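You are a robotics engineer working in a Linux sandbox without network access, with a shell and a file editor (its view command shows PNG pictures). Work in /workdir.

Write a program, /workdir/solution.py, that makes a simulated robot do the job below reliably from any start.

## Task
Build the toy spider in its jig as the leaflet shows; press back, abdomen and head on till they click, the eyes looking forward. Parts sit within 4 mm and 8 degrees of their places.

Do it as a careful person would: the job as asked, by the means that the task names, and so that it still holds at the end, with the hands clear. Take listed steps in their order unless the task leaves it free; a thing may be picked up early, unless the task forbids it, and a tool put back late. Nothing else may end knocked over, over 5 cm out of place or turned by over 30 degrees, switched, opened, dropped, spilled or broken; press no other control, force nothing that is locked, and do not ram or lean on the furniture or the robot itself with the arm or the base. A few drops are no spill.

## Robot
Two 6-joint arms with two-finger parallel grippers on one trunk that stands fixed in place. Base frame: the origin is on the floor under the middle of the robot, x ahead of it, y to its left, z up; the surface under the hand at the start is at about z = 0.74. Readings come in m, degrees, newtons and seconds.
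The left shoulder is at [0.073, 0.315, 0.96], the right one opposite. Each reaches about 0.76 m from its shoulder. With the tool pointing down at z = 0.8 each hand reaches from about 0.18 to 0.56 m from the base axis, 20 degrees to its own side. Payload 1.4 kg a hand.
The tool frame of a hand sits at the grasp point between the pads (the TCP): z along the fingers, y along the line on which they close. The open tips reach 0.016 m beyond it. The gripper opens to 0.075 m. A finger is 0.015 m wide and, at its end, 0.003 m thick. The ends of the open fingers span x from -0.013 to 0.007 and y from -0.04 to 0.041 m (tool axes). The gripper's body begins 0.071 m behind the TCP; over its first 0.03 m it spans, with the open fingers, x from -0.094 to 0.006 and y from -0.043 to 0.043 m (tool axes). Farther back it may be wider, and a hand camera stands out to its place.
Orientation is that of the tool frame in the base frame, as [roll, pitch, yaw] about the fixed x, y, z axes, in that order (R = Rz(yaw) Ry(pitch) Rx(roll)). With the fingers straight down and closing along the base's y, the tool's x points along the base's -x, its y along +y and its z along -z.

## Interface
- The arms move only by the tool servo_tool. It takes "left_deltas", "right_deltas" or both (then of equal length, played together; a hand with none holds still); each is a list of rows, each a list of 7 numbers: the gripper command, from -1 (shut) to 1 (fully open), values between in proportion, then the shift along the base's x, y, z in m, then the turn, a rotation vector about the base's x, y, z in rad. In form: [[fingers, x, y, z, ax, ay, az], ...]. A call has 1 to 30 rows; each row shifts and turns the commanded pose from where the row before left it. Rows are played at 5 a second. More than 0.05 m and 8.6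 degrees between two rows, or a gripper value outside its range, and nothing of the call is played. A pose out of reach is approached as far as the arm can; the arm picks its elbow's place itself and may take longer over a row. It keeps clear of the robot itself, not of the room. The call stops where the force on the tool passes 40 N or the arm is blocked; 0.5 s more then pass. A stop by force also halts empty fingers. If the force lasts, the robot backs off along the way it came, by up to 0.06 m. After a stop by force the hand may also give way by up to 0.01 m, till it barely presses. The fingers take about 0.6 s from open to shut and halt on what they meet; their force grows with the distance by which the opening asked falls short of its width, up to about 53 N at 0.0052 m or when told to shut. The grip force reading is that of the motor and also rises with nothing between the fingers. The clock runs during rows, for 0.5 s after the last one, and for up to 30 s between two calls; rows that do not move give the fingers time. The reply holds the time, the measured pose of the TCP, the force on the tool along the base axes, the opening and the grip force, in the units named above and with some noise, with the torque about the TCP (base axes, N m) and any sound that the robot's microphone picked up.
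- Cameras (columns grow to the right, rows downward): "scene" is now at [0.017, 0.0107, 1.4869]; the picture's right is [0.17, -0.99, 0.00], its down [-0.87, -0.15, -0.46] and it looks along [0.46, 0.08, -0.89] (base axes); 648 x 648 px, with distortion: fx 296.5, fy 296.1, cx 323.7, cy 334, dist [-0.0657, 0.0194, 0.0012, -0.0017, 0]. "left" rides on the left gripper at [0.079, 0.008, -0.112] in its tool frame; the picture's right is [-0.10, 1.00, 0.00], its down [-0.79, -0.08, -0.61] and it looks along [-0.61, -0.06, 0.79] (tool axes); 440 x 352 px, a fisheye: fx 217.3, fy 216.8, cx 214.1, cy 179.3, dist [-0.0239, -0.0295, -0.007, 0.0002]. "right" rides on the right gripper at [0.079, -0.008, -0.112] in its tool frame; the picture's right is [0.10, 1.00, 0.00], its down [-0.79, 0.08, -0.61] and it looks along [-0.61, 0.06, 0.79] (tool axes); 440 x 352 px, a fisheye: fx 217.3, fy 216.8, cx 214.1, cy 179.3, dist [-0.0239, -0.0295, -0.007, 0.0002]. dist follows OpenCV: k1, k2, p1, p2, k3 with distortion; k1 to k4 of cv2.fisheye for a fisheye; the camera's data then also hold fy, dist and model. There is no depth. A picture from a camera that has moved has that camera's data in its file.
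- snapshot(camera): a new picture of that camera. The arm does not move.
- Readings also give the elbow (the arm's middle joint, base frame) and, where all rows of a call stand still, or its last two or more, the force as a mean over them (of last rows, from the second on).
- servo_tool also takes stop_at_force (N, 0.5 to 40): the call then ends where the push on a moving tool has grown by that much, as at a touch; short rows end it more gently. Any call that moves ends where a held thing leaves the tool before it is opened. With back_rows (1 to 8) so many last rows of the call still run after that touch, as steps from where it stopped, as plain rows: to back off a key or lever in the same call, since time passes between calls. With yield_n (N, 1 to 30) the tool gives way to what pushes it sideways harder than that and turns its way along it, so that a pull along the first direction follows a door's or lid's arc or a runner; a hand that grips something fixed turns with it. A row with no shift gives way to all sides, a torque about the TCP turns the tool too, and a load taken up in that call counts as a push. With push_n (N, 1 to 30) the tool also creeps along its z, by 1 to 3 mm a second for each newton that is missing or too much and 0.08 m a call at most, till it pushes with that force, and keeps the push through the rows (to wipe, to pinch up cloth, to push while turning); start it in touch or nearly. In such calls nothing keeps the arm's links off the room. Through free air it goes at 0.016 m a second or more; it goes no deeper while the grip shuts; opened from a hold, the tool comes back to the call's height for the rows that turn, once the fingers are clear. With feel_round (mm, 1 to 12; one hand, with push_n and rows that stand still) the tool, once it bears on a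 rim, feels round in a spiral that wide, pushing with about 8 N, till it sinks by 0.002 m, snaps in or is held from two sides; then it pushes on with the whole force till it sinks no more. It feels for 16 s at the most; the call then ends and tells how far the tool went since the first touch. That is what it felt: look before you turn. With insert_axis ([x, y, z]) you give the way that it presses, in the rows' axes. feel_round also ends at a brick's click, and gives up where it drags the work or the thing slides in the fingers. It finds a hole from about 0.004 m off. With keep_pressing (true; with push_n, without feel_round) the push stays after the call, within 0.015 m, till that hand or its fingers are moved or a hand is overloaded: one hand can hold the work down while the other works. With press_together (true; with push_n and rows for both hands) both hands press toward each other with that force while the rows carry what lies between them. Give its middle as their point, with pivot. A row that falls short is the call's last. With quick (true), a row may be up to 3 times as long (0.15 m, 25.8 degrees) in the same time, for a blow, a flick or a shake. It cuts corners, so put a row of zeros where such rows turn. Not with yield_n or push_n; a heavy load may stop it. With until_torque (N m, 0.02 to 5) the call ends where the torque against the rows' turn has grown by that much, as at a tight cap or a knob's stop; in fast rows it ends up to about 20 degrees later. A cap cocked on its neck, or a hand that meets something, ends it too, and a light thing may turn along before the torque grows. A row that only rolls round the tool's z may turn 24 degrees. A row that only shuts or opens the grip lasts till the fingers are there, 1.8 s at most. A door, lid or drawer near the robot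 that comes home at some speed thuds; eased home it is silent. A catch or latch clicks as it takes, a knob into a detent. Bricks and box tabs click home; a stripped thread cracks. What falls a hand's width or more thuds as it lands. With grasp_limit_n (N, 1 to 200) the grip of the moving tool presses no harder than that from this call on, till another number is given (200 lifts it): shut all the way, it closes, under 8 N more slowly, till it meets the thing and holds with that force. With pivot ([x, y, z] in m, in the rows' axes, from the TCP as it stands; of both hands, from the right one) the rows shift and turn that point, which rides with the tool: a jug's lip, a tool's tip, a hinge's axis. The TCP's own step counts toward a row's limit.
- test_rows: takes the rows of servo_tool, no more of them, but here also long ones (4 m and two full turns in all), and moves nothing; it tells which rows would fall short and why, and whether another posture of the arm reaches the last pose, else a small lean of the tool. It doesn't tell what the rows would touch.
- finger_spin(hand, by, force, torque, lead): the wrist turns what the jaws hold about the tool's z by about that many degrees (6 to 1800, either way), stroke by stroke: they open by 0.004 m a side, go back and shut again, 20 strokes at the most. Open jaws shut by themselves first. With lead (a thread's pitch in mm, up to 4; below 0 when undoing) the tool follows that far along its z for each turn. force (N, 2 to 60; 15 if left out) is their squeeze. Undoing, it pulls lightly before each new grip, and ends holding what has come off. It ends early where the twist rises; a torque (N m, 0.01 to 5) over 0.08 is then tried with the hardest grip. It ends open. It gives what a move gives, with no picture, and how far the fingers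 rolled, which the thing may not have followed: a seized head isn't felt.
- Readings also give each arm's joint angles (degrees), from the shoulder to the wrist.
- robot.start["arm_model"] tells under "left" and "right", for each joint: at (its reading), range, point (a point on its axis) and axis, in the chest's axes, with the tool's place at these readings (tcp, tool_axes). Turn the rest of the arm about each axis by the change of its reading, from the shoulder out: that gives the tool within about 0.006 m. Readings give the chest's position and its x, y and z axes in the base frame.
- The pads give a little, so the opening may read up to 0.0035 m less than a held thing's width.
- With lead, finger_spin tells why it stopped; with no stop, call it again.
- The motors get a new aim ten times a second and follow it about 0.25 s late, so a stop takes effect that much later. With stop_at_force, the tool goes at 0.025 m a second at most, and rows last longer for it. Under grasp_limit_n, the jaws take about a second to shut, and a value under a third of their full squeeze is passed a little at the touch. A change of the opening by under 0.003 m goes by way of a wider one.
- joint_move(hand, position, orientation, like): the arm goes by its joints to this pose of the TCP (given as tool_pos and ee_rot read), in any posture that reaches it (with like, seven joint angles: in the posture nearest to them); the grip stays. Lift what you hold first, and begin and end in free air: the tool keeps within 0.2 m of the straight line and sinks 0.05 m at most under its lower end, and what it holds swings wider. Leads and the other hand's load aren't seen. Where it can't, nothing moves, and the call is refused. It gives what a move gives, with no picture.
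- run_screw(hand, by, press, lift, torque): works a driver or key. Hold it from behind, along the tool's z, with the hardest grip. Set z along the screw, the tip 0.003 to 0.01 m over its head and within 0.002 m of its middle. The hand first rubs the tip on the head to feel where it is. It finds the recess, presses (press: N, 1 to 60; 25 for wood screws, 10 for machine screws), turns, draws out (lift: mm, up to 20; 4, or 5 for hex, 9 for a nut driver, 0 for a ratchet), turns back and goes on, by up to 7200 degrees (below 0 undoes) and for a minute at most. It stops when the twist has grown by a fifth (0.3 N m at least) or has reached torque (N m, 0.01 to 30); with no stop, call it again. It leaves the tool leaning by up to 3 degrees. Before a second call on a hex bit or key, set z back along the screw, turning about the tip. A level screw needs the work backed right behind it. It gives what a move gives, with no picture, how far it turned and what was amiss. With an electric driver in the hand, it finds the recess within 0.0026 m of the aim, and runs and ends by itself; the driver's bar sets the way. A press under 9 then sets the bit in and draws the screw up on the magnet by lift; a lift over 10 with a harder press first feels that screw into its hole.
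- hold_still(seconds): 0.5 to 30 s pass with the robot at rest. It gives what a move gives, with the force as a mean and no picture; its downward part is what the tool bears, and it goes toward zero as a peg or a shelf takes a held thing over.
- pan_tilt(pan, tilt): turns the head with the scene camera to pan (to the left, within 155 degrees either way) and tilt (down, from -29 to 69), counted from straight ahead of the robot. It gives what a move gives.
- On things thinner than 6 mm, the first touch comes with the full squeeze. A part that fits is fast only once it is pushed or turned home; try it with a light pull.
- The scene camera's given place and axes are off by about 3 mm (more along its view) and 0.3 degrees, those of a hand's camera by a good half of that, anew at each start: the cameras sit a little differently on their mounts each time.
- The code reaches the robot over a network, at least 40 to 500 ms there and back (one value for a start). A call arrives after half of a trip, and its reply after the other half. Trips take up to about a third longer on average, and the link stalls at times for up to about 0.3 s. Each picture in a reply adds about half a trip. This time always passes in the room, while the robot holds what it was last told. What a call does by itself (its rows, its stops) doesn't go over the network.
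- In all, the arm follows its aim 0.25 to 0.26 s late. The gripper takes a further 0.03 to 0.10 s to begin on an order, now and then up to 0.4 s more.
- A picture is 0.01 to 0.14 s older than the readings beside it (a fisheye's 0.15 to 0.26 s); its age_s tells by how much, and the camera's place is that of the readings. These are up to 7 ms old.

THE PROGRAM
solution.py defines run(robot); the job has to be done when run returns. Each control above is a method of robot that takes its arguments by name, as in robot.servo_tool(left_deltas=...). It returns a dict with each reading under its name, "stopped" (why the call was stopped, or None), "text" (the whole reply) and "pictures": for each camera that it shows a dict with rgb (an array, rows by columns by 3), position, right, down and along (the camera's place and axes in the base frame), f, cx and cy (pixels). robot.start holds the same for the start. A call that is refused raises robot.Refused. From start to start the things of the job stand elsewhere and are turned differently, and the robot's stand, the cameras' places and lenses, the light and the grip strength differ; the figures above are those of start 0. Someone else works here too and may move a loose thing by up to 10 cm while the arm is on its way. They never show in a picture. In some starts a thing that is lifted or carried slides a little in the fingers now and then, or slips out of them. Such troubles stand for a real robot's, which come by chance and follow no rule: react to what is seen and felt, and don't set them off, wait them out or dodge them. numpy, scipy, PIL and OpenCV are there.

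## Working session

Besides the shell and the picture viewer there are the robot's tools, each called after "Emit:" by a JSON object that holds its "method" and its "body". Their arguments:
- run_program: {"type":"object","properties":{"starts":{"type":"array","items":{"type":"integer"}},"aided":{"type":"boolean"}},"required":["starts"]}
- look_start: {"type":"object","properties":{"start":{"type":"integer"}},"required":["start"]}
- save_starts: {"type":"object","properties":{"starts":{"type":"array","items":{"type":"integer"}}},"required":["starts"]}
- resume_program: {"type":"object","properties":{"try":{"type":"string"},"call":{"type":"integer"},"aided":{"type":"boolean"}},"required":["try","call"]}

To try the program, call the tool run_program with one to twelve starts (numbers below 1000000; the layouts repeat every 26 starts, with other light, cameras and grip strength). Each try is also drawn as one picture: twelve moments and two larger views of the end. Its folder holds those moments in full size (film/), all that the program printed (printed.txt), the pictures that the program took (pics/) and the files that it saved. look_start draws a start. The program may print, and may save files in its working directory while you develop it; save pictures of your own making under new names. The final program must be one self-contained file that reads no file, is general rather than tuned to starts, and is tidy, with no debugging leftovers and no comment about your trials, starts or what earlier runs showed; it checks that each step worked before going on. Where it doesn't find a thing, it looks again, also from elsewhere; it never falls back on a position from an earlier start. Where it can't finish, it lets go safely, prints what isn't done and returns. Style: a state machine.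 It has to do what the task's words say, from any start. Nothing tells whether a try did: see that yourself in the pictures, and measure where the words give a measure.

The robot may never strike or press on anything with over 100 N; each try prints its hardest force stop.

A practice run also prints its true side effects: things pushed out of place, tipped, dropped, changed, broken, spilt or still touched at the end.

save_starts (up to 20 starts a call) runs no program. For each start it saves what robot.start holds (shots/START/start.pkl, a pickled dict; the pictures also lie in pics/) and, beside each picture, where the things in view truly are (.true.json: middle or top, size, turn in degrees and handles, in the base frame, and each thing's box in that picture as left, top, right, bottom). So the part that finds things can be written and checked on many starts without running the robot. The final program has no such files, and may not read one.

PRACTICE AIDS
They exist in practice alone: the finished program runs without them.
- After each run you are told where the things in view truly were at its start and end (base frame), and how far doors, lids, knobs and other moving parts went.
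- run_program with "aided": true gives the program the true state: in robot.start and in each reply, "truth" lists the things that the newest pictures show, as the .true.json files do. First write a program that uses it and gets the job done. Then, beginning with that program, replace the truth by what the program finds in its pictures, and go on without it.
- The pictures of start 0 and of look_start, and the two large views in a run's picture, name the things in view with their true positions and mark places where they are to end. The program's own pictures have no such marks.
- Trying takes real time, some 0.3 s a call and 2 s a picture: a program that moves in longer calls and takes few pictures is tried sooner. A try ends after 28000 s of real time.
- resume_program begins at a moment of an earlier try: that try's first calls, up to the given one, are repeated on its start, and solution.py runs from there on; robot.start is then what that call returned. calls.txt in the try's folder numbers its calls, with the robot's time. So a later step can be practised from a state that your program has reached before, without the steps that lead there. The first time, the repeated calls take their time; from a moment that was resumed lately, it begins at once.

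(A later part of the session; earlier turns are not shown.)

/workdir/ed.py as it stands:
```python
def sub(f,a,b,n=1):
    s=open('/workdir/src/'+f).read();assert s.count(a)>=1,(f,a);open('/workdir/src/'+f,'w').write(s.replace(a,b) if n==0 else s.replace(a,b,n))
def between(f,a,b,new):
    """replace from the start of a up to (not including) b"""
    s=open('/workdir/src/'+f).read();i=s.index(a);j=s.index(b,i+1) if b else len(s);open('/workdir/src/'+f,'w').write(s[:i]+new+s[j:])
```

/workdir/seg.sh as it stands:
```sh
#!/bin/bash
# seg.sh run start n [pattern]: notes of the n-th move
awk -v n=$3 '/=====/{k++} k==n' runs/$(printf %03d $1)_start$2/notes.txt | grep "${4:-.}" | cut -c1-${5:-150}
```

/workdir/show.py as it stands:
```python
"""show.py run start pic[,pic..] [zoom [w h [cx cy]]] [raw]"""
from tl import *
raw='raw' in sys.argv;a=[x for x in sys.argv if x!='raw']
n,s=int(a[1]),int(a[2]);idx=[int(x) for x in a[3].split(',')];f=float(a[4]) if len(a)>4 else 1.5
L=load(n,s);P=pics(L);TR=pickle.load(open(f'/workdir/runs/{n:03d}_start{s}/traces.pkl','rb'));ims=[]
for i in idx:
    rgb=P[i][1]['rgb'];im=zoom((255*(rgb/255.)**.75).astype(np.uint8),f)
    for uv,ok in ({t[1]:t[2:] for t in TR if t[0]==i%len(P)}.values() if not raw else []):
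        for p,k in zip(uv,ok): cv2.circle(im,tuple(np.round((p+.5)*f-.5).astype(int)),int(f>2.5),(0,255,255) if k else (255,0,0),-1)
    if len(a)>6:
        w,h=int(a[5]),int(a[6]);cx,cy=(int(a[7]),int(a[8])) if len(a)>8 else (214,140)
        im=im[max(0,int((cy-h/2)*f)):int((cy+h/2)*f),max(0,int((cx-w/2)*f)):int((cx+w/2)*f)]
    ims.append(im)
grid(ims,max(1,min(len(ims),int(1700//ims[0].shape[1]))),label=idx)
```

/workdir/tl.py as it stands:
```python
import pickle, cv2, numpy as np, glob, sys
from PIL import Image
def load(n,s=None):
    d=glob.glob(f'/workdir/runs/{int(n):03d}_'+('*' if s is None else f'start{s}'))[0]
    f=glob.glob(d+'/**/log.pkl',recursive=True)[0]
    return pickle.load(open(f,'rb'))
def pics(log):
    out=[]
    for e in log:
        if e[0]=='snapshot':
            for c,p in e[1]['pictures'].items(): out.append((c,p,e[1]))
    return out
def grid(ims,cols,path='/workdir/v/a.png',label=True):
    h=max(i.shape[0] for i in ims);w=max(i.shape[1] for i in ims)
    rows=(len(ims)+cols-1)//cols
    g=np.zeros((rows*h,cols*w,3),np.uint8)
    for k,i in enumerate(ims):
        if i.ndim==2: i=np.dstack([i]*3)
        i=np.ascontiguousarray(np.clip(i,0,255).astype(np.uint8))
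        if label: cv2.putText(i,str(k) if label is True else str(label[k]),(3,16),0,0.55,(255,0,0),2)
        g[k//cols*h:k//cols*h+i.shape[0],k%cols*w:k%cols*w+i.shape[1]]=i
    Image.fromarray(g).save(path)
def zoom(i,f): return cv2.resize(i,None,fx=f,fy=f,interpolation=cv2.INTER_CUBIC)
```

Emit:
{"method": "run_program", "body": {"starts": [2,5,6,7,8,9,11,12,13,14,15,16], "aided": true}}

```text
start 2: the program ran to its end; ended at 517 s after 261 calls; force stops 0; side effects: none; picture: runs/014_start2/film.png
truly, at the start (base frame, m): short leg middle [0.335, 0.186, 0.775], turned 91.0 degrees; short leg middle [0.381, 0.187, 0.775], turned 91.0 degrees; long leg middle [0.427, 0.196, 0.777], turned 91.0 degrees; long leg middle [0.473, 0.197, 0.777], turned 91.0 degrees; short leg middle [0.415, -0.35, 0.775], turned -52.0 degrees; short leg middle [0.451, -0.322, 0.775], turned -52.0 degrees; long leg middle [0.492, -0.3, 0.777], turned -52.0 degrees; long leg middle [0.529, -0.272, 0.777], turned -52.0 degrees; spider back middle [0.301, 0.026, 0.752], turned -113.0 degrees; spider abdomen middle [0.321, -0.122, 0.764], turned -2.0 degrees; spider head middle [0.482, -0.172, 0.756], turned 2.0 degrees; leg block middle [0.404, 0.191, 0.751], turned -89.0 degrees; spider belly middle [0.509, -0.045, 0.762], turned -90.0 degrees; ball of twine middle [0.465, 0.334, 0.776], turned -60.0 degrees; treat insert middle [0.495, -0.59, 0.764], turned -80.0 degrees; leg block middle [0.472, -0.311, 0.751], turned -52.0 degrees
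truly, at the end (base frame, m): short leg middle [0.49, 0.012, 0.775], turned 106.0 degrees; short leg middle [0.521, 0.012, 0.775], turned 75.0 degrees; long leg middle [0.458, 0.003, 0.777], turned 134.0 degrees; long leg middle [0.553, 0.002, 0.777], turned 45.0 degrees; short leg middle [0.52, -0.103, 0.775], turned -76.0 degrees; short leg middle [0.49, -0.102, 0.775], turned -105.0 degrees; long leg middle [0.552, -0.093, 0.777], turned -45.0 degrees; long leg middle [0.459, -0.094, 0.777], turned -135.0 degrees; spider back middle [0.505, -0.045, 0.781], turned -135.0 degrees; spider abdomen middle [0.565, -0.045, 0.782], turned -25.0 degrees; spider head middle [0.452, -0.045, 0.774], turned -91.0 degrees; house side middle [0.26, 0.57, 0.779], turned -90.0 degrees; bare tree middle [0.335, 0.57, 0.796], turned -90.0 degrees; window gable middle [0.41, 0.57, 0.811], turned -90.0 degrees; slotted block middle [0.335, 0.57, 0.748], turned -90.0 degrees; ball of twine middle [0.465, 0.334, 0.776], turned -60.0 degrees
The spider is built.

start 5: the program ran to its end; ended at 615 s after 345 calls; force stops 0; side effects: spider belly was pushed out of place; spider head is still touched; picture: runs/014_start5/film.png
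truly, at the start (base frame, m): short leg middle [0.487, 0.413, 0.775], turned 70.0 degrees; short leg middle [0.53, 0.397, 0.775], turned 70.0 degrees; long leg middle [0.576, 0.389, 0.777], turned 70.0 degrees; long leg middle [0.619, 0.373, 0.777], turned 70.0 degrees; short leg middle [0.466, -0.229, 0.775], turned -94.0 degrees; short leg middle [0.512, -0.233, 0.775], turned -94.0 degrees; long leg middle [0.557, -0.244, 0.777], turned -94.0 degrees; long leg middle [0.603, -0.248, 0.777], turned -94.0 degrees; spider back middle [0.619, -0.051, 0.752], turned 139.0 degrees; spider abdomen middle [0.522, -0.084, 0.764], turned -40.0 degrees; spider head middle [0.318, -0.018, 0.756], turned 144.0 degrees; treat insert middle [0.495, -0.44, 0.764], turned -80.0 degrees; spider belly middle [0.509, 0.105, 0.762], turned -90.0 degrees; party bucket middle [0.495, -0.675, 0.812], turned 180.0 degrees; leg block middle [0.535, -0.239, 0.751], turned -94.0 degrees; leg block middle [0.553, 0.393, 0.751], turned -110.0 degrees
truly, at the end (base frame, m): short leg middle [0.306, 0.519, 0.952], turned 107.0 degrees; short leg middle [0.337, 0.52, 0.952], turned 76.0 degrees; long leg middle [0.274, 0.509, 0.954], turned 136.0 degrees; short leg middle [0.309, 0.403, 0.954], turned -103.0 degrees; short leg middle [0.34, 0.404, 0.953], turned -73.0 degrees; long leg middle [0.276, 0.412, 0.955], turned -133.0 degrees; long leg middle [0.372, 0.415, 0.955], turned -43.0 degrees; spider back middle [0.323, 0.462, 0.96], turned 148.0 degrees; spider abdomen middle [0.383, 0.463, 0.961], turned -32.0 degrees; spider head middle [0.27, 0.46, 0.954], turned -89.0 degrees; spider belly middle [0.326, 0.462, 0.941], turned -88.0 degrees; ball of twine middle [0.428, 0.552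, 0.776], turned -84.0 degrees; treat insert middle [0.495, -0.44, 0.764], turned -80.0 degrees; house side middle [0.26, 0.72, 0.779], turned -90.0 degrees; bare tree middle [0.335, 0.72, 0.796], turned -90.0 degrees; window gable middle [0.41, 0.72, 0.811], turned -90.0 degrees
In state PRESS: the belly was not recognised.
In state CARRY: the belly was not recognised.
In state CARRY: the belly was not recognised.
In state CARRY: the belly was not recognised.
In state CARRY: the belly was not recognised.
In state CARRY: the belly was not recognised.
In state CARRY: the belly was not recognised.
Not in place: the spider's head.

start 6: the program ran to its end; ended at 536 s after 297 calls; force stops 0; side effects: none; picture: runs/014_start6/film.png
truly, at the start (base frame, m): short leg middle [0.31, 0.199, 0.775], turned 90.0 degrees; short leg middle [0.356, 0.199, 0.775], turned 90.0 degrees; long leg middle [0.402, 0.207, 0.777], turned 90.0 degrees; long leg middle [0.448, 0.207, 0.777], turned 90.0 degrees; short leg middle [0.536, -0.223, 0.775], turned -72.0 degrees; short leg middle [0.58, -0.209, 0.775], turned -72.0 degrees; long leg middle [0.626, -0.203, 0.777], turned -72.0 degrees; long leg middle [0.67, -0.189, 0.777], turned -72.0 degrees; spider back middle [0.673, -0.032, 0.752], turned -70.0 degrees; spider abdomen middle [0.424, -0.383, 0.764], turned 155.0 degrees; spider head middle [0.562, 0.188, 0.756], turned -11.0 degrees; house side middle [0.26, 0.62, 0.779], turned -90.0 degrees; bare tree middle [0.335, 0.62, 0.796], turned -90.0 degrees; ball of twine middle [0.45, 0.444, 0.776], turned -80.0 degrees; window gable middle [0.41, 0.62, 0.811], turned -90.0 degrees; slotted block middle [0.335, 0.62, 0.748], turned -90.0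 degrees
truly, at the end (base frame, m): short leg middle [0.49, 0.062, 0.775], turned 105.0 degrees; short leg middle [0.52, 0.062, 0.775], turned 75.0 degrees; long leg middle [0.458, 0.052, 0.777], turned 135.0 degrees; long leg middle [0.552, 0.052, 0.777], turned 45.0 degrees; short leg middle [0.52, -0.052, 0.775], turned -75.0 degrees; short leg middle [0.49, -0.052, 0.775], turned -104.0 degrees; long leg middle [0.552, -0.043, 0.777], turned -45.0 degrees; long leg middle [0.458, -0.044, 0.777], turned -133.0 degrees; spider back middle [0.505, 0.005, 0.781], turned -13.0 degrees; spider abdomen middle [0.565, 0.005, 0.782], turned -161.0 degrees; spider head middle [0.452, 0.005, 0.774], turned -92.0 degrees; bare tree middle [0.335, 0.62, 0.796], turned -90.0 degrees; house side middle [0.26, 0.62, 0.779], turned -90.0 degrees; ball of twine middle [0.45, 0.444, 0.776], turned -80.0 degrees; window gable middle [0.41, 0.62, 0.811], turned -90.0 degrees; slotted block middle [0.335, 0.62, 0.748], turned -90.0 degrees
The spider is built.

start 7: the program ran to its end; ended at 625 s after 322 calls; force stops 0; side effects: none; picture: runs/014_start7/film.png
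truly, at the start (base frame, m): short leg middle [0.318, 0.344, 0.775], turned 91.0 degrees; short leg middle [0.364, 0.345, 0.775], turned 91.0 degrees; long leg middle [0.41, 0.354, 0.777], turned 91.0 degrees; long leg middle [0.456, 0.355, 0.777], turned 91.0 degrees; short leg middle [0.502, -0.162, 0.775], turned -75.0 degrees; short leg middle [0.547, -0.15, 0.775], turned -75.0 degrees; long leg middle [0.593, -0.146, 0.777], turned -75.0 degrees; long leg middle [0.638, -0.134, 0.777], turned -75.0 degrees; spider back middle [0.763, 0.356, 0.752], turned 102.0 degrees; spider abdomen middle [0.655, 0.08, 0.764], turned 87.0 degrees; spider head middle [0.399, -0.157, 0.756], turned -149.0 degrees; leg block middle [0.387, 0.35, 0.751], turned -89.0 degrees; treat insert middle [0.495, -0.44, 0.764], turned -80.0 degrees; spider belly middle [0.509, 0.105, 0.762], turned -90.0 degrees; party bucket middle [0.495, -0.675, 0.812], turned 180.0 degrees; ball of twine middle [0.516, 0.489, 0.776], turned -57.0 degrees
truly, at the end (base frame, m): short leg middle [0.521, 0.162, 0.775], turned 75.0 degrees; short leg middle [0.49, 0.162, 0.775], turned 105.0 degrees; long leg middle [0.553, 0.153, 0.777], turned 45.0 degrees; long leg middle [0.457, 0.152, 0.777], turned 135.0 degrees; short leg middle [0.491, 0.048, 0.775], turned -104.0 degrees; short leg middle [0.521, 0.048, 0.775], turned -74.0 degrees; long leg middle [0.459, 0.057, 0.777], turned -134.0 degrees; long leg middle [0.553, 0.058, 0.777], turned -44.0 degrees; spider back middle [0.505, 0.105, 0.781], turned 140.0 degrees; spider abdomen middle [0.565, 0.105, 0.782], turned 64.0 degrees; spider head middle [0.452, 0.105, 0.774], turned -91.0 degrees; leg block middle [0.387, 0.351, 0.751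], turned -89.0 degrees; treat insert middle [0.495, -0.44, 0.764], turned -80.0 degrees; ball of twine middle [0.516, 0.489, 0.776], turned -57.0 degrees; bare tree middle [0.335, 0.72, 0.796], turned -90.0 degrees; slotted block middle [0.335, 0.72, 0.748], turned -90.0 degrees
The spider is built.

start 8: the program ran to its end; ended at 1065 s after 585 calls; force stops 0; side effects: spider head is still touched; picture: runs/014_start8/film.png
truly, at the start (base frame, m): short leg middle [0.544, 0.242, 0.775], turned 81.0 degrees; short leg middle [0.59, 0.235, 0.775], turned 81.0 degrees; long leg middle [0.636, 0.235, 0.777], turned 81.0 degrees; long leg middle [0.682, 0.228, 0.777], turned 81.0 degrees; short leg middle [0.412, -0.294, 0.775], turned -86.0 degrees; short leg middle [0.458, -0.29, 0.775], turned -86.0 degrees; long leg middle [0.505, -0.295, 0.777], turned -86.0 degrees; long leg middle [0.551, -0.292, 0.777], turned -86.0 degrees; spider back middle [0.347, 0.158, 0.752], turned 24.0 degrees; spider abdomen middle [0.406, -0.167, 0.764], turned 139.0 degrees; spider head middle [0.675, -0.269, 0.756], turned 144.0 degrees; house side middle [0.31, 0.62, 0.779], turned -90.0 degrees; bare tree middle [0.385, 0.62, 0.796], turned -90.0 degrees; window gable middle [0.46, 0.62, 0.811], turned -90.0 degrees; slotted block middle [0.385, 0.62, 0.748], turned -90.0 degrees; ball of twine middle [0.555, 0.388, 0.776], turned -83.0 degrees
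truly, at the end (base frame, m): short leg middle [0.57, 0.062, 0.775], turned 74.0 degrees; short leg middle [0.54, 0.062, 0.775], turned 104.0 degrees; long leg middle [0.508, 0.053, 0.777], turned 134.0 degrees; long leg middle [0.603, 0.051, 0.777], turned 43.0 degrees; short leg middle [0.54, -0.052, 0.775], turned -105.0 degrees; short leg middle [0.57, -0.052, 0.775], turned -74.0 degrees; long leg middle [0.602, -0.042, 0.777], turned -45.0 degrees; long leg middle [0.508, -0.044, 0.777], turned -134.0 degrees; spider back middle [0.555, 0.005, 0.781], turned -2.0 degrees; spider abdomen middle [0.615, 0.005, 0.782], turned 154.0 degrees; spider head middle [0.271, -0.464, 0.942], turned -165.0 degrees; house side middle [0.31, 0.62, 0.779], turned -90.0 degrees; bare tree middle [0.385, 0.62, 0.796], turned -90.0 degrees; slotted block middle [0.385, 0.62, 0.748], turned -90.0 degrees; window gable middle [0.46, 0.62, 0.811], turned -90.0 degrees; treat insert middle [0.545, -0.54, 0.764], turned -80.0 degrees
In state PRESS: the head does not go into its place.
In state AIM: the right hand did not get where it should.
In state PRESS: the head does not go into its place.
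In state AIM: the right hand did not get where it should.
In state AIM: the right hand did not get where it should.
In state AIM: the right hand did not get where it should.
In state AIM: the right hand did not get where it should.
Not in place: the spider's head.

start 9: the program ran to its end; ended at 518 s after 275 calls; force stops 0; side effects: none; picture: runs/014_start9/film.png
truly, at the start (base frame, m): short leg middle [0.464, 0.296, 0.775], turned 87.0 degrees; short leg middle [0.51, 0.294, 0.775], turned 87.0 degrees; long leg middle [0.556, 0.299, 0.777], turned 87.0 degrees; long leg middle [0.602, 0.297, 0.777], turned 87.0 degrees; short leg middle [0.454, -0.304, 0.775], turned -86.0 degrees; short leg middle [0.5, -0.3, 0.775], turned -86.0 degrees; long leg middle [0.547, -0.305, 0.777], turned -86.0 degrees; long leg middle [0.593, -0.301, 0.777], turned -86.0 degrees; spider back middle [0.541, 0.166, 0.752], turned 172.0 degrees; spider abdomen middle [0.357, -0.144, 0.764], turned 3.0 degrees; spider head middle [0.511, -0.197, 0.756], turned 91.0 degrees; house side middle [0.26, 0.62, 0.779], turned -90.0 degrees; bare tree middle [0.335, 0.62, 0.796], turned -90.0 degrees; window gable middle [0.41, 0.62, 0.811], turned -90.0 degrees; slotted block middle [0.335, 0.62, 0.748], turned -90.0 degrees; ball of twine middle [0.507, 0.431, 0.776], turned -64.0 degrees
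truly, at the end (base frame, m): short leg middle [0.49, 0.062, 0.775], turned 106.0 degrees; short leg middle [0.521, 0.062, 0.775], turned 75.0 degrees; long leg middle [0.553, 0.053, 0.777], turned 45.0 degrees; long leg middle [0.457, 0.052, 0.777], turned 135.0 degrees; short leg middle [0.52, -0.052, 0.775], turned -76.0 degrees; short leg middle [0.49, -0.051, 0.775], turned -105.0 degrees; long leg middle [0.459, -0.042, 0.777], turned -134.0 degrees; long leg middle [0.553, -0.042, 0.777], turned -46.0 degrees; spider back middle [0.505, 0.005, 0.781], turned 160.0 degrees; spider abdomen middle [0.565, 0.005, 0.782], turned 29.0 degrees; spider head middle [0.452, 0.005, 0.774], turned -87.0 degrees; house side middle [0.26, 0.62, 0.779], turned -90.0 degrees; bare tree middle [0.335, 0.62, 0.796], turned -90.0 degrees; window gable middle [0.41, 0.62, 0.811], turned -90.0 degrees; slotted block middle [0.335, 0.62, 0.748], turned -90.0 degrees; ball of twine middle [0.507, 0.431, 0.776], turned -64.0 degrees
The spider is built.

start 11: the program ran to its end; ended at 813 s after 435 calls; force stops 0; side effects: none; picture: runs/014_start11/film.png
truly, at the start (base frame, m): short leg middle [0.421, 0.246, 0.775], turned 100.0 degrees; short leg middle [0.466, 0.254, 0.775], turned 100.0 degrees; long leg middle [0.51, 0.27, 0.777], turned 100.0 degrees; long leg middle [0.555, 0.278, 0.777], turned 100.0 degrees; short leg middle [0.462, -0.269, 0.775], turned -105.0 degrees; short leg middle [0.507, -0.281, 0.775], turned -105.0 degrees; long leg middle [0.549, -0.301, 0.777], turned -105.0 degrees; long leg middle [0.593, -0.313, 0.777], turned -105.0 degrees; spider back middle [0.343, -0.021, 0.752], turned 77.0 degrees; spider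 abdomen middle [0.501, -0.148, 0.764], turned 39.0 degrees; spider head middle [0.413, 0.051, 0.756], turned -92.0 degrees; house side middle [0.31, 0.62, 0.779], turned -90.0 degrees; bare tree middle [0.385, 0.62, 0.796], turned -90.0 degrees; slotted block middle [0.385, 0.62, 0.748], turned -90.0 degrees; window gable middle [0.46, 0.62, 0.811], turned -90.0 degrees; ball of twine middle [0.581, 0.408, 0.776], turned -100.0 degrees
truly, at the end (base frame, m): short leg middle [0.571, 0.062, 0.775], turned 75.0 degrees; short leg middle [0.541, 0.062, 0.775], turned 104.0 degrees; long leg middle [0.509, 0.053, 0.777], turned 134.0 degrees; long leg middle [0.603, 0.052, 0.777], turned 45.0 degrees; short leg middle [0.571, -0.053, 0.775], turned -75.0 degrees; short leg middle [0.54, -0.053, 0.775], turned -105.0 degrees; long leg middle [0.508, -0.043, 0.777], turned -135.0 degrees; long leg middle [0.603, -0.042, 0.777], turned -44.0 degrees; spider back middle [0.555, 0.005, 0.781], turned 61.0 degrees; spider abdomen middle [0.615, 0.005, 0.782], turned 53.0 degrees; spider head middle [0.502, 0.005, 0.774], turned -92.0 degrees; house side middle [0.31, 0.62, 0.779], turned -90.0 degrees; slotted block middle [0.385, 0.62, 0.748], turned -90.0 degrees; window gable middle [0.46, 0.62, 0.811], turned -90.0 degrees; treat insert middle [0.545, -0.54, 0.764], turned -80.0 degrees; ball of twine middle [0.581, 0.408, 0.776], turned -100.0 degrees
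In state INSERT: the long leg does not go into its place.
The spider is built.

start 12: the program ran to its end; ended at 462 s after 271 calls; force stops 0; side effects: none; picture: runs/014_start12/film.png
truly, at the start (base frame, m): short leg middle [0.386, 0.381, 0.775], turned 85.0 degrees; short leg middle [0.432, 0.377, 0.775], turned 85.0 degrees; long leg middle [0.479, 0.381, 0.777], turned 85.0 degrees; long leg middle [0.524, 0.377, 0.777], turned 85.0 degrees; short leg middle [0.493, -0.209, 0.775], turned -71.0 degrees; short leg middle [0.536, -0.194, 0.775], turned -71.0 degrees; long leg middle [0.583, -0.187, 0.777], turned -71.0 degrees; long leg middle [0.626, -0.172, 0.777], turned -71.0 degrees; spider back middle [0.609, 0.278, 0.752], turned 108.0 degrees; spider abdomen middle [0.307, -0.094, 0.764], turned 58.0 degrees; spider head middle [0.355, 0.078, 0.756], turned 90.0 degrees; house side middle [0.26, 0.72, 0.779], turned -90.0 degrees; bare tree middle [0.335, 0.72, 0.796], turned -90.0 degrees; treat insert middle [0.495, -0.44, 0.764], turned -80.0 degrees; ball of twine middle [0.474, 0.529, 0.776], turned -72.0 degrees; slotted block middle [0.335, 0.72, 0.748], turned -90.0 degrees
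truly, at the end (base frame, m): short leg middle [0.521, 0.162, 0.775], turned 76.0 degrees; short leg middle [0.49, 0.162, 0.775], turned 106.0 degrees; long leg middle [0.459, 0.153, 0.777], turned 135.0 degrees; long leg middle [0.553, 0.153, 0.777], turned 46.0 degrees; short leg middle [0.521, 0.048, 0.775], turned -75.0 degrees; short leg middle [0.489, 0.048, 0.775], turned -106.0 degrees; long leg middle [0.458, 0.057, 0.777], turned -134.0 degrees; long leg middle [0.553, 0.057, 0.777], turned -45.0 degrees; spider back middle [0.505, 0.105, 0.781], turned 90.0 degrees; spider abdomen middle [0.565, 0.105, 0.782], turned 94.0 degrees; spider head middle [0.452, 0.105, 0.774], turned -89.0 degrees; ball of twine middle [0.474, 0.529, 0.776], turned -72.0 degrees; leg block middle [0.455, 0.379, 0.751], turned -95.0 degrees; treat insert middle [0.495, -0.44, 0.764], turned -80.0 degrees; bare tree middle [0.335, 0.72, 0.796], turned -90.0 degrees; house side middle [0.26, 0.72, 0.779], turned -90.0 degrees
The spider is built.

start 13: the program ran to its end; ended at 588 s after 334 calls; force stops 0; side effects: none; picture: runs/014_start13/film.png
truly, at the start (base frame, m): short leg middle [0.511, 0.381, 0.775], turned 97.0 degrees; short leg middle [0.556, 0.387, 0.775], turned 97.0 degrees; long leg middle [0.601, 0.401, 0.777], turned 97.0 degrees; long leg middle [0.646, 0.407, 0.777], turned 97.0 degrees; short leg middle [0.321, -0.129, 0.775], turned -119.0 degrees; short leg middle [0.361, -0.151, 0.775], turned -119.0 degrees; long leg middle [0.398, -0.18, 0.777], turned -119.0 degrees; long leg middle [0.438, -0.202, 0.777], turned -119.0 degrees; spider back middle [0.348, 0.258, 0.752], turned 148.0 degrees; spider abdomen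 middle [0.374, 0.001, 0.764], turned 39.0 degrees; spider head middle [0.296, 0.087, 0.756], turned 144.0 degrees; leg block middle [0.379, -0.166, 0.751], turned -119.0 degrees; spider belly middle [0.509, 0.155, 0.762], turned -90.0 degrees; leg block middle [0.578, 0.394, 0.751], turned -83.0 degrees; ball of twine middle [0.504, 0.581, 0.776], turned -76.0 degrees
truly, at the end (base frame, m): short leg middle [0.49, 0.212, 0.775], turned 106.0 degrees; short leg middle [0.521, 0.212, 0.775], turned 75.0 degrees; long leg middle [0.458, 0.203, 0.777], turned 134.0 degrees; long leg middle [0.553, 0.202, 0.777], turned 45.0 degrees; short leg middle [0.52, 0.098, 0.775], turned -76.0 degrees; short leg middle [0.49, 0.098, 0.775], turned -105.0 degrees; long leg middle [0.458, 0.107, 0.777], turned -135.0 degrees; long leg middle [0.552, 0.107, 0.777], turned -46.0 degrees; spider back middle [0.505, 0.155, 0.781], turned 64.0 degrees; spider abdomen middle [0.565, 0.155, 0.782], turned 104.0 degrees; spider head middle [0.452, 0.155, 0.774], turned -90.0 degrees; ball of twine middle [0.504, 0.581, 0.776], turned -76.0 degrees; treat insert middle [0.495, -0.39, 0.764], turned -80.0 degrees; party bucket middle [0.495, -0.625, 0.812], turned 180.0 degrees; window gable middle [0.41, 0.77, 0.811], turned -90.0 degrees; slotted block middle [0.335, 0.77, 0.748], turned -90.0 degrees
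The spider is built.

start 14: the program ran to its end; ended at 543 s after 311 calls; force stops 0; side effects: none; picture: runs/014_start14/film.png
truly, at the start (base frame, m): short leg middle [0.366, 0.395, 0.775], turned 88.0 degrees; short leg middle [0.412, 0.394, 0.775], turned 88.0 degrees; long leg middle [0.458, 0.401, 0.777], turned 88.0 degrees; long leg middle [0.504, 0.4, 0.777], turned 88.0 degrees; short leg middle [0.466, -0.185, 0.775], turned -111.0 degrees; short leg middle [0.509, -0.201, 0.775], turned -111.0 degrees; long leg middle [0.549, -0.226, 0.777], turned -111.0 degrees; long leg middle [0.592, -0.242, 0.777], turned -111.0 degrees; spider back middle [0.583, 0.355, 0.752], turned 19.0 degrees; spider abdomen middle [0.243, 0.02, 0.764], turned -8.0 degrees; spider head middle [0.358, -0.017, 0.756], turned -51.0 degrees; bare tree middle [0.335, 0.72, 0.796], turned -90.0 degrees; house side middle [0.26, 0.72, 0.779], turned -90.0 degrees; window gable middle [0.41, 0.72, 0.811], turned -90.0 degrees; ball of twine middle [0.457, 0.524, 0.776], turned -106.0 degrees; slotted block middle [0.335, 0.72, 0.748], turned -90.0 degrees
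truly, at the end (base frame, m): short leg middle [0.489, 0.162, 0.775], turned 105.0 degrees; short leg middle [0.52, 0.161, 0.775], turned 75.0 degrees; long leg middle [0.457, 0.152, 0.777], turned 135.0 degrees; long leg middle [0.552, 0.152, 0.777], turned 46.0 degrees; short leg middle [0.49, 0.048, 0.775], turned -105.0 degrees; short leg middle [0.521, 0.048, 0.775], turned -74.0 degrees; long leg middle [0.457, 0.057, 0.777], turned -135.0 degrees; long leg middle [0.553, 0.058, 0.777], turned -43.0 degrees; spider back middle [0.505, 0.105, 0.781], turned -8.0 degrees; spider abdomen middle [0.565, 0.105, 0.782], turned 99.0 degrees; spider head middle [0.452, 0.105, 0.774], turned -90.0 degrees; ball of twine middle [0.457, 0.524, 0.776], turned -106.0 degrees; leg block middle [0.434, 0.397, 0.751], turned -92.0 degrees; treat insert middle [0.495, -0.44, 0.764], turned -80.0 degrees; bare tree middle [0.335, 0.72, 0.796], turned -90.0 degrees; slotted block middle [0.335, 0.72, 0.748], turned -90.0 degrees
The spider is built.

start 15: the program ran to its end; ended at 523 s after 293 calls; force stops 0; side effects: none; picture: runs/014_start15/film.png
truly, at the start (base frame, m): short leg middle [0.381, 0.192, 0.775], turned 103.0 degrees; short leg middle [0.426, 0.202, 0.775], turned 103.0 degrees; long leg middle [0.469, 0.22, 0.777], turned 103.0 degrees; long leg middle [0.514, 0.231, 0.777], turned 103.0 degrees; short leg middle [0.431, -0.285, 0.775], turned -91.0 degrees; short leg middle [0.477, -0.286, 0.775], turned -91.0 degrees; long leg middle [0.523, -0.295, 0.777], turned -91.0 degrees; long leg middle [0.569, -0.296, 0.777], turned -91.0 degrees; spider back middle [0.648, 0.074, 0.752], turned -164.0 degrees; spider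 abdomen middle [0.717, -0.302, 0.764], turned -122.0 degrees; spider head middle [0.308, -0.242, 0.756], turned -6.0 degrees; bare tree middle [0.335, 0.62, 0.796], turned -90.0 degrees; house side middle [0.26, 0.62, 0.779], turned -90.0 degrees; window gable middle [0.41, 0.62, 0.811], turned -90.0 degrees; slotted block middle [0.335, 0.62, 0.748], turned -90.0 degrees; ball of twine middle [0.493, 0.415, 0.776], turned -102.0 degrees
truly, at the end (base frame, m): short leg middle [0.49, 0.062, 0.775], turned 105.0 degrees; short leg middle [0.52, 0.063, 0.775], turned 75.0 degrees; long leg middle [0.458, 0.053, 0.777], turned 134.0 degrees; long leg middle [0.553, 0.052, 0.777], turned 44.0 degrees; short leg middle [0.52, -0.052, 0.775], turned -75.0 degrees; short leg middle [0.489, -0.052, 0.775], turned -106.0 degrees; long leg middle [0.458, -0.042, 0.777], turned -135.0 degrees; long leg middle [0.552, -0.042, 0.777], turned -46.0 degrees; spider back middle [0.505, 0.005, 0.781], turned 151.0 degrees; spider abdomen middle [0.565, 0.005, 0.782], turned -75.0 degrees; spider head middle [0.452, 0.005, 0.774], turned -90.0 degrees; bare tree middle [0.335, 0.62, 0.796], turned -90.0 degrees; house side middle [0.26, 0.62, 0.779], turned -90.0 degrees; window gable middle [0.41, 0.62, 0.811], turned -90.0 degrees; slotted block middle [0.335, 0.62, 0.748], turned -90.0 degrees; ball of twine middle [0.493, 0.415, 0.776], turned -102.0 degrees
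The spider is built.

start 16: the program ran to its end; ended at 518 s after 277 calls; force stops 0; side effects: none; picture: runs/014_start16/film.png
truly, at the start (base frame, m): short leg middle [0.32, 0.351, 0.775], turned 56.0 degrees; short leg middle [0.358, 0.325, 0.775], turned 56.0 degrees; long leg middle [0.401, 0.306, 0.777], turned 56.0 degrees; long leg middle [0.439, 0.281, 0.777], turned 56.0 degrees; short leg middle [0.302, -0.152, 0.775], turned -105.0 degrees; short leg middle [0.347, -0.163, 0.775], turned -105.0 degrees; long leg middle [0.389, -0.183, 0.777], turned -105.0 degrees; long leg middle [0.434, -0.194, 0.777], turned -105.0 degrees; spider back middle [0.36, 0.153, 0.752], turned 151.0 degrees; spider abdomen middle [0.575, -0.113, 0.764], turned 128.0 degrees; spider head middle [0.534, 0.223, 0.756], turned 59.0 degrees; leg block middle [0.379, 0.316, 0.751], turned -124.0 degrees; leg block middle [0.368, -0.173, 0.751], turned -105.0 degrees; spider belly middle [0.509, 0.055, 0.762], turned -90.0 degrees; ball of twine middle [0.44, 0.474, 0.776], turned -90.0 degrees
truly, at the end (base frame, m): short leg middle [0.52, 0.113, 0.775], turned 76.0 degrees; short leg middle [0.49, 0.112, 0.775], turned 106.0 degrees; long leg middle [0.553, 0.103, 0.777], turned 45.0 degrees; long leg middle [0.458, 0.103, 0.777], turned 135.0 degrees; short leg middle [0.49, -0.002, 0.775], turned -105.0 degrees; short leg middle [0.521, -0.002, 0.775], turned -76.0 degrees; long leg middle [0.458, 0.007, 0.777], turned -134.0 degrees; long leg middle [0.553, 0.008, 0.777], turned -45.0 degrees; spider back middle [0.506, 0.055, 0.781], turned 177.0 degrees; spider abdomen middle [0.566, 0.055, 0.782], turned 149.0 degrees;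 spider head middle [0.453, 0.055, 0.774], turned -92.0 degrees; ball of twine middle [0.44, 0.474, 0.776], turned -90.0 degrees; bare tree middle [0.335, 0.67, 0.796], turned -90.0 degrees; house side middle [0.26, 0.67, 0.779], turned -90.0 degrees; leg block middle [0.384, 0.319, 0.751], turned -124.0 degrees; slotted block middle [0.335, 0.67, 0.748], turned -90.0 degrees
In state PICK: the back is not where it was.
The spider is built.
```

```bash
cd /workdir; python3 summ.py 14 | cut -c1-330
```

```text
11 t=806  | shLr32. | shLr41. | shRr32. | shRr37. | loRr31. | loRS37.... | loLr36. | loLS37............... [c345 p104 the long leg does not go into its place].. | baR30. | abR40. | heL20. 
   => n=10 backz=0.781 worst mm,yaw,tilt=[1.5 2.  0. ]
12 t=456  | shLr15. | shLr15. | shRr41. | shRr51.... | loRr36. | loRS41. | loLr18. | loLr14. | baL25. | abL20. | heL15 | heL10. 
   => n=10 backz=0.781 worst mm,yaw,tilt=[1.5 1.  2. ]
13 t=583  | shLr19. | shLr15. | shLr15 | shLr15. | shLr23. | loRr46. | loLr31. | loLr36. | loLr27. | baL0...... [c279 p75 NOT FITTED] | abL20. | heL0 | heL0. 
   => n=10 backz=0.781 worst mm,yaw,tilt=[0.8 1.  0. ]
14 t=537  | shLr15. | shLr15. | shRr41. | shLr41 | shLr41. | loRr36 | loRr41. | loLr60 | loLr60....... | loLr14 | loLr14. | loLr10. | baL20 | baL15. | abL35 | abL40. | heL0. 
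   => n=10 backz=0.781 worst mm,yaw,tilt=[1.1 2.  0. ]
15 t=516  | shLr27. | shRr32. | shRr27. | shRr27. | loRr27. | loRr46. | loLr27. | loRr51. | baL45. | abR45.... | heR10 | heR5 | heR10.. 
   => n=10 backz=0.781 worst mm,yaw,tilt=[1.2 1.  0. ]
16 t=512  | shLr19. | shLr23. | shLr23. | shLr19. | loRr31. | loLr36. | loLr22. | loLr31. | baL20 [c196 p64 the back is not where it was] | baL20. | abR40. | heL10 | heL10. 
   => n=10 backz=0.781 worst mm,yaw,tilt=[1.7 2.  0. ]
2 t=510  | shLr32. | shRr23. | shRr23. | shRr23. | loRr22. | loRr22. | loLr31. | loRr51. | baR15. [c214 p69 NOT FITTED] | abR30. | heR5 | heR5. 
   => n=10 backz=0.781 worst mm,yaw,tilt=[2.2 1.  3. ]
5 t=609  | shLr15. | shLr15. | shRr41. | shRr51.... | loRr41. | loRS37........ | loLr27. | loLr18. | baR35. | abL35.. | heL0 | heL0. [c331 p106 the belly was not recognised] [c333 p107 the belly was not recognised] [c335 p108 the belly was not recognised] [c337 p109 the belly was not recognised] [c339 p110 the belly was not reco
   => n=10 backz=0.96 worst mm,yaw,tilt=[179.   2.   4.]
6 t=529  | shLr23. | shLF10. [c62 p21 NOT FITTED] | shRr27. | shRr32. | loRr36. | loRS52.. | loLr27. | loLr31. | baR~54 | baL20. | abR35.. | heL15. 
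   => n=10 backz=0.781 worst mm,yaw,tilt=[1.8 2.  0. ]
7 t=618  | baL~54 | shLr15. | shLr19. | shRr37. | shRr51. | loRr41. | loRS41.. | loLr18. | loLr22. | baL0 | baL0.. [c257 p77 NOT FITTED] | abL40. | heL30 | heL30.... 
   => n=10 backz=0.781 worst mm,yaw,tilt=[1.5 1.  0. ]
8 t=1060  | shLr32. | shLr41. | shRr32. | shRr37. | loRr31. | loRF15. | loLr41. | loLS43. | baR30. | abR40. | heR40............... [c376 p95 the head does not go into its place]........ [c462 p107 the right hand did not get where it should]....... [c531 p119 the head does not go into its place]. [c554 p126 the right hand did not
   => n=10 backz=0.781 worst mm,yaw,tilt=[549.1  75.   39. ]
9 t=511  | shLr23. | shLr27. | shRr27. | shRr32. | loRr27. | loRS38.. | loLr27. | loLr36. | baL20. | abL30. | heR15 | heR15. 
   => n=10 backz=0.781 worst mm,yaw,tilt=[1.3 3.  3. ]
```

```bash
cd /workdir && ./seg.sh 14 5 12 "PRESS\|load\|held\|loose\|closed\|jig\|TEXT" 150 | head -24; echo; ./seg.sh 14 8 11 "PRESS\|load\|held\|loose\|closed\|eyes\|TEXT" 150 | head -40; python3 show.py 14 5 101,103,104,105,106,107 2 260 220 214 130
```

```text
c313 p101 loose 0.92 [ 0.   0.  -0.3  0.1 -0.2 -0. ] part [-0.2 -0.6  0.   0.   0.   0.2] [] TRUE d[-0.1  4.7 -0.5] z0.756 dyaw 1 tilt 0
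c315 p102 loose 0.88 [ 0.   0.   1.5  0.1 -0.2 -0. ] part [0.8 0.6 0.  0.  0.  0.1] [] TRUE d[-0.9  4.1 -0.5] z0.756 dyaw 0 tilt 0
c318 p102 closed 32.90 0.87
c320 p103 held 0.93 [ 0.3 -0.1 -1.5 -0.2 -3.4 -0.9] 32.90
c323 p104 held 0.85 [ 1.3  0.1 -3.3 -0.9 -2.1 -1.5] 32.90
c323 p104 jig 0.96 0.68 [ 3.3  3.5 -1.  -1.3 -0.2 -0.1] belly [0.7 0.6 0.2]
c323 p104 load [-4.1 -2.2 67.7  0.7 -1.  -0.5] TRUE d[-2.1 -4.9 -1.1] z0.841 dyaw -1 tilt 3
c325 p105 held 0.88 [ 1.6  0.1 -3.  -0.5  1.5 -1.2] 32.90
c325 p105 jig 0.93 0.60 [-1.3 -1.1  0.3  0.6  0.   0.1] belly [ 0.1  0.1 -0.1]
c325 p105 load [ 0.6  2.4 15.6 -0.3 -3.8 -0.3] TRUE d[-0.7 -2.6 -1. ] z0.789 dyaw -1 tilt 3
c328 p105 STATE PRESS t=594
c329 p105 PRESS 0 3.00 3.10 1.67
c330 p105 TEXT None heard: snap
c330 p105 PRESS 0 0.00 0.48 1.77
c331 p106 held 0.86 [ 2.2  0.1 -3.8 -0.4  1.6 -0.7] 32.90
c331 p106 jig 0.94 0.21 [-0.2 -0.9  0.7  0.4  0.1  0.1] belly [ 0. -0.  0.]
c333 p107 held 0.88 [ 2.3  0.  -4.1 -0.7  1.2 -0.9] 32.90
c333 p107 jig 0.64 0.09 [ 1.6  7.3 -1.3 -2.8  0.7 -0.3] belly [-0.3  0.  -0. ]
c335 p108 held 0.90 [ 2.4  0.1 -4.3 -0.6  1.3 -1. ] 32.90
c335 p108 jig 0.65 0.03 [ 1.   5.2 -0.8 -2.2  0.7 -0.4] belly [-0.4  0.1 -0.1]
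c337 p109 held 0.87 [ 2.4  0.1 -4.4 -0.9  1.1 -1. ] 32.90
c337 p109 jig 0.65 0.05 [ 1.   5.9 -1.3 -2.2  0.5 -0.4] belly [-0.4  0.3 -0.1]
c339 p110 held 0.87 [ 2.3  0.  -4.2 -0.8  1.3 -0.9] 32.90
c339 p110 jig 0.66 0.03 [ 0.9  6.7 -1.7 -2.6  0.5 -0.3] belly [-0.1 -0.  -0. ]

c237 p77 eyes 0.00 0.28
c237 p77 loose 0.81 [-0.1  0.1  2.5  0.2  0.   0. ] part [-5.8 -5.4  0.   0.   0.  -7.2] [] TRUE d[ 4.8 -2.6 -0.5] z0.756 dyaw -1 tilt 0
c239 p78 eyes 5.00 0.28
c239 p78 loose 0.90 [-0.   0.   0.4  0.1 -0.1  0. ] part [-1.7  2.3  0.   0.   0.  -1.5] [] TRUE d[ 6.4 -4.8 -0.5] z0.756 dyaw 1 tilt 0
c244 p78 closed 32.30 0.70
c246 p79 held 0.79 [-2.1 -0.2  0.3 -0.1  0.3 -1. ] 32.30
c249 p80 held 0.80 [-1.8 -0.2  0.  -0.  -0.3 -1.4] 32.30
c249 p80 load [-0.1  1.6 61.7  0.6 -0.1 -1.3] TRUE d[ 0.6 -3.2 -1.2] z0.835 dyaw -0 tilt 1
c251 p81 held 0.68 [-2.2 -0.2  0.3 -0.4 -0.4 -1.8] 32.30
c251 p81 load [ 2.4 -2.3 17.7  0.1  0.4  1.3] TRUE d[ 0.2 -3.4 -0.2] z0.792 dyaw -1 tilt 1
c253 p81 STATE PRESS t=438
c254 p81 PRESS 0 3.00 6.68 5.48
c255 p81 PRESS 0 0.00 5.69 10.77
c258 p82 held 0.75 [-2.  -0.2  0.1 -0.1 -1.1 -2.1] 32.30
c258 p82 load [ 0.5  0.4 15.6 -0.7  0.3 -0.1] TRUE d[ 1.1 -2.6 -1.1] z0.789 dyaw -1 tilt 1
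c258 p82 STATE PRESS t=446
c259 p82 PRESS 1 3.00 6.86 7.44
c260 p82 PRESS 1 0.00 5.96 10.41
c263 p83 held 0.74 [-2.2 -0.2  0.2 -0.3 -0.5 -2.4] 32.30
c263 p83 load [ 0.5 -0.9 15.2  0.4 -0.1  0.7] TRUE d[ 1.  -2.5 -0.7] z0.789 dyaw -2 tilt 2
c266 p83 STATE PRESS t=462
c267 p83 PRESS 2 3.00 8.48 7.94
c268 p83 PRESS 2 0.00 8.18 9.38
c271 p84 held 0.82 [-2.  -0.2  0.  -0.2 -0.8 -2.2] 32.30
c271 p84 load [ 1.9  1.  14.3 -0.2  0.  -0.4] TRUE d[ 1.6 -2.3 -0.8] z0.788 dyaw -2 tilt 1
c272 p84 STATE PRESS t=473
c273 p84 PRESS 3 3.00 5.80 5.52
c274 p84 PRESS 3 0.00 4.44 9.48
c277 p85 held 0.75 [-2.2 -0.2  0.2 -0.4 -0.4 -2.5] 32.30
c277 p85 load [-0.1 -0.  16.   0.3 -0.1  0.1] TRUE d[ 1.1 -3.2 -0.5] z0.79 dyaw -1 tilt 2
c277 p85 STATE PRESS t=481
c278 p85 PRESS 4 3.00 6.84 7.57
c279 p85 PRESS 4 0.00 5.79 11.35
c282 p86 held 0.74 [-2.3 -0.2  0.3 -0.5 -0.2 -2.6] 32.30
c282 p86 load [ 0.4 -1.6 15.2  0.1 -0.1  0.6] TRUE d[ 0.5 -3.  -0.7] z0.789 dyaw -1 tilt 1
c285 p86 STATE PRESS t=497
c286 p86 PRESS 5 3.00 8.38 6.96
c287 p86 PRESS 5 0.00 7.74 9.22
c290 p87 held 0.73 [-2.2 -0.2  0.3 -0.4 -0.8 -2. ] 32.30
c290 p87 load [ 1.5  2.  16.1 -0.9 -0.1 -1.3] TRUE d[ 0.4 -2.8 -0.5] z0.79 dyaw -1 tilt 1
```

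View /workdir/v/a.png

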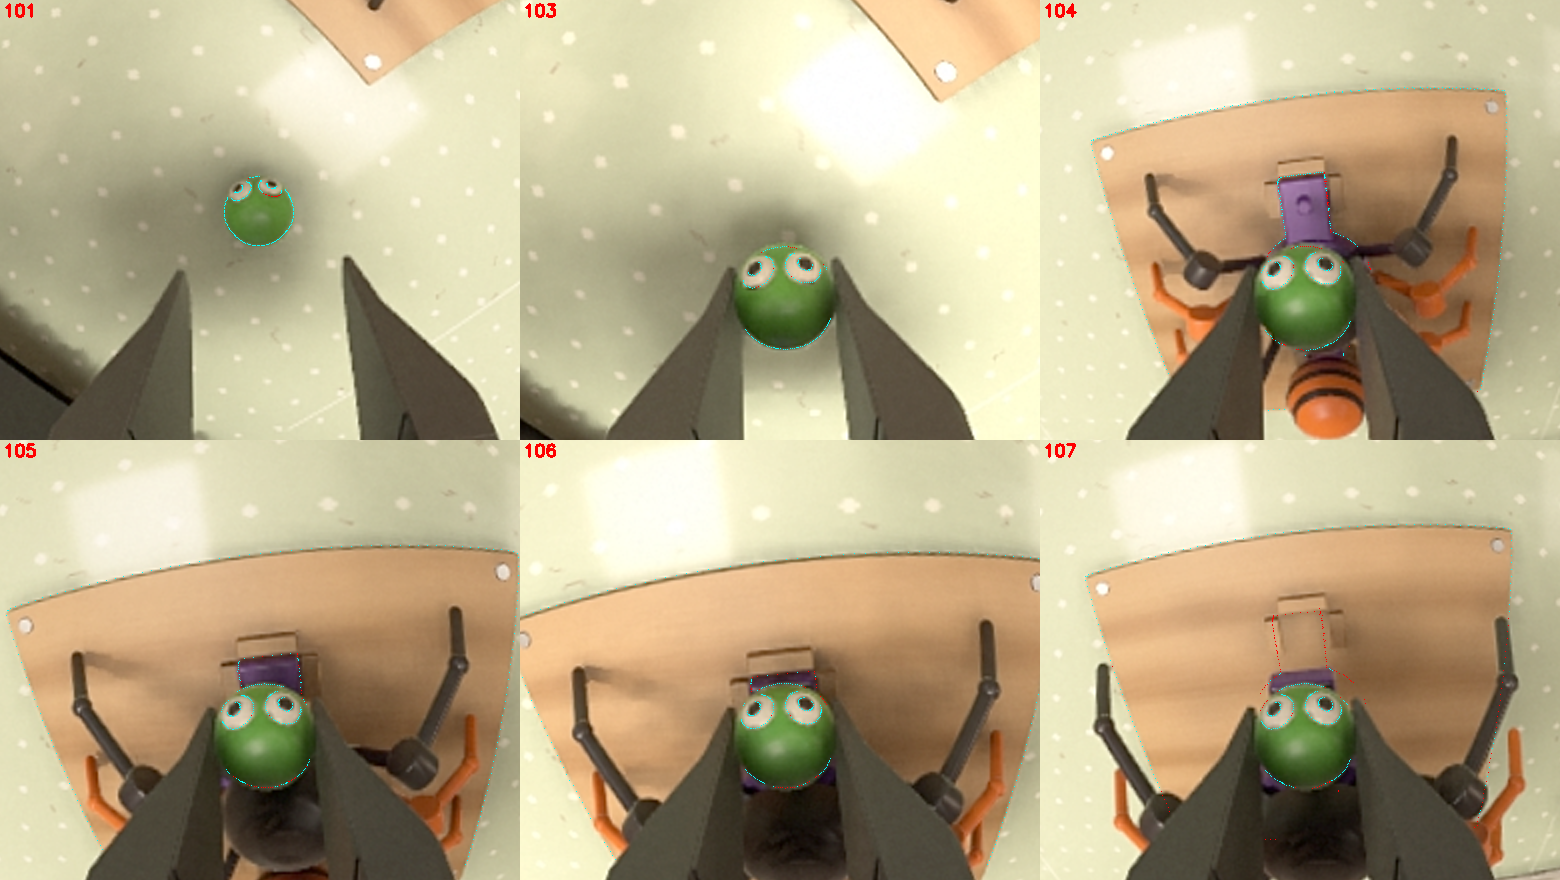

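```bash
cd /workdir && grep "FITTED [ba]" runs/014_start8/notes.txt | cut -c1-130; ./seg.sh 14 8 11 "jig" 150 | head -4;./seg.sh 14 8 11 "PRESS [0-9]* 0.00" 150 | head -15 | cut -d' ' -f4,6,7 | tr '\n' ';'; python3 show.py 14 8 78,80,81,82 3.5 200 130 214 130
```

```text
c210 p69 FITTED back 0.85 [-0.4 -0.5 -1.7  0.8 -1.2 -0. ] TRUE d[-1.7 -4.9  1.7] z0.781 dyaw 118 tilt 0
c235 p76 FITTED abdomen 0.89 [-0.3 -0.  -0.4  0.   0.3  0. ] TRUE d[-0.1 -4.6  0.4] z0.782 dyaw -135 tilt 0
c249 p80 jig 0.93 0.66 [ 1.7 -3.2 -2.6 -0.7  0.3 -0. ] belly [0.2 0.2 0.7]
c251 p81 jig 0.90 0.66 [-1.6  1.9  1.2  0.2 -0.4  0.2] belly [0.4 0.2 0.2]
c258 p82 jig 0.90 0.77 [ 0.2 -0.2  0.1 -0.1  0.  -0. ] belly [0.5 0.4 0.2]
c263 p83 jig 0.88 0.79 [ 0.3 -0.8  0.2  0.2 -0.  -0. ] belly [ 0.4  0.4 -0.1]
0 5.69 10.77;1 5.96 10.41;2 8.18 9.38;3 4.44 9.48;4 5.79 11.35;5 7.74 9.22;6 5.61 6.30;7 6.92 9.00;8 3.91 6.76;9 7.73 8.19;10 3.88 4.23;11 6.28 9.33;12 4.85 6.83;13 7.85 8.55;14 5.88 6.82;
```

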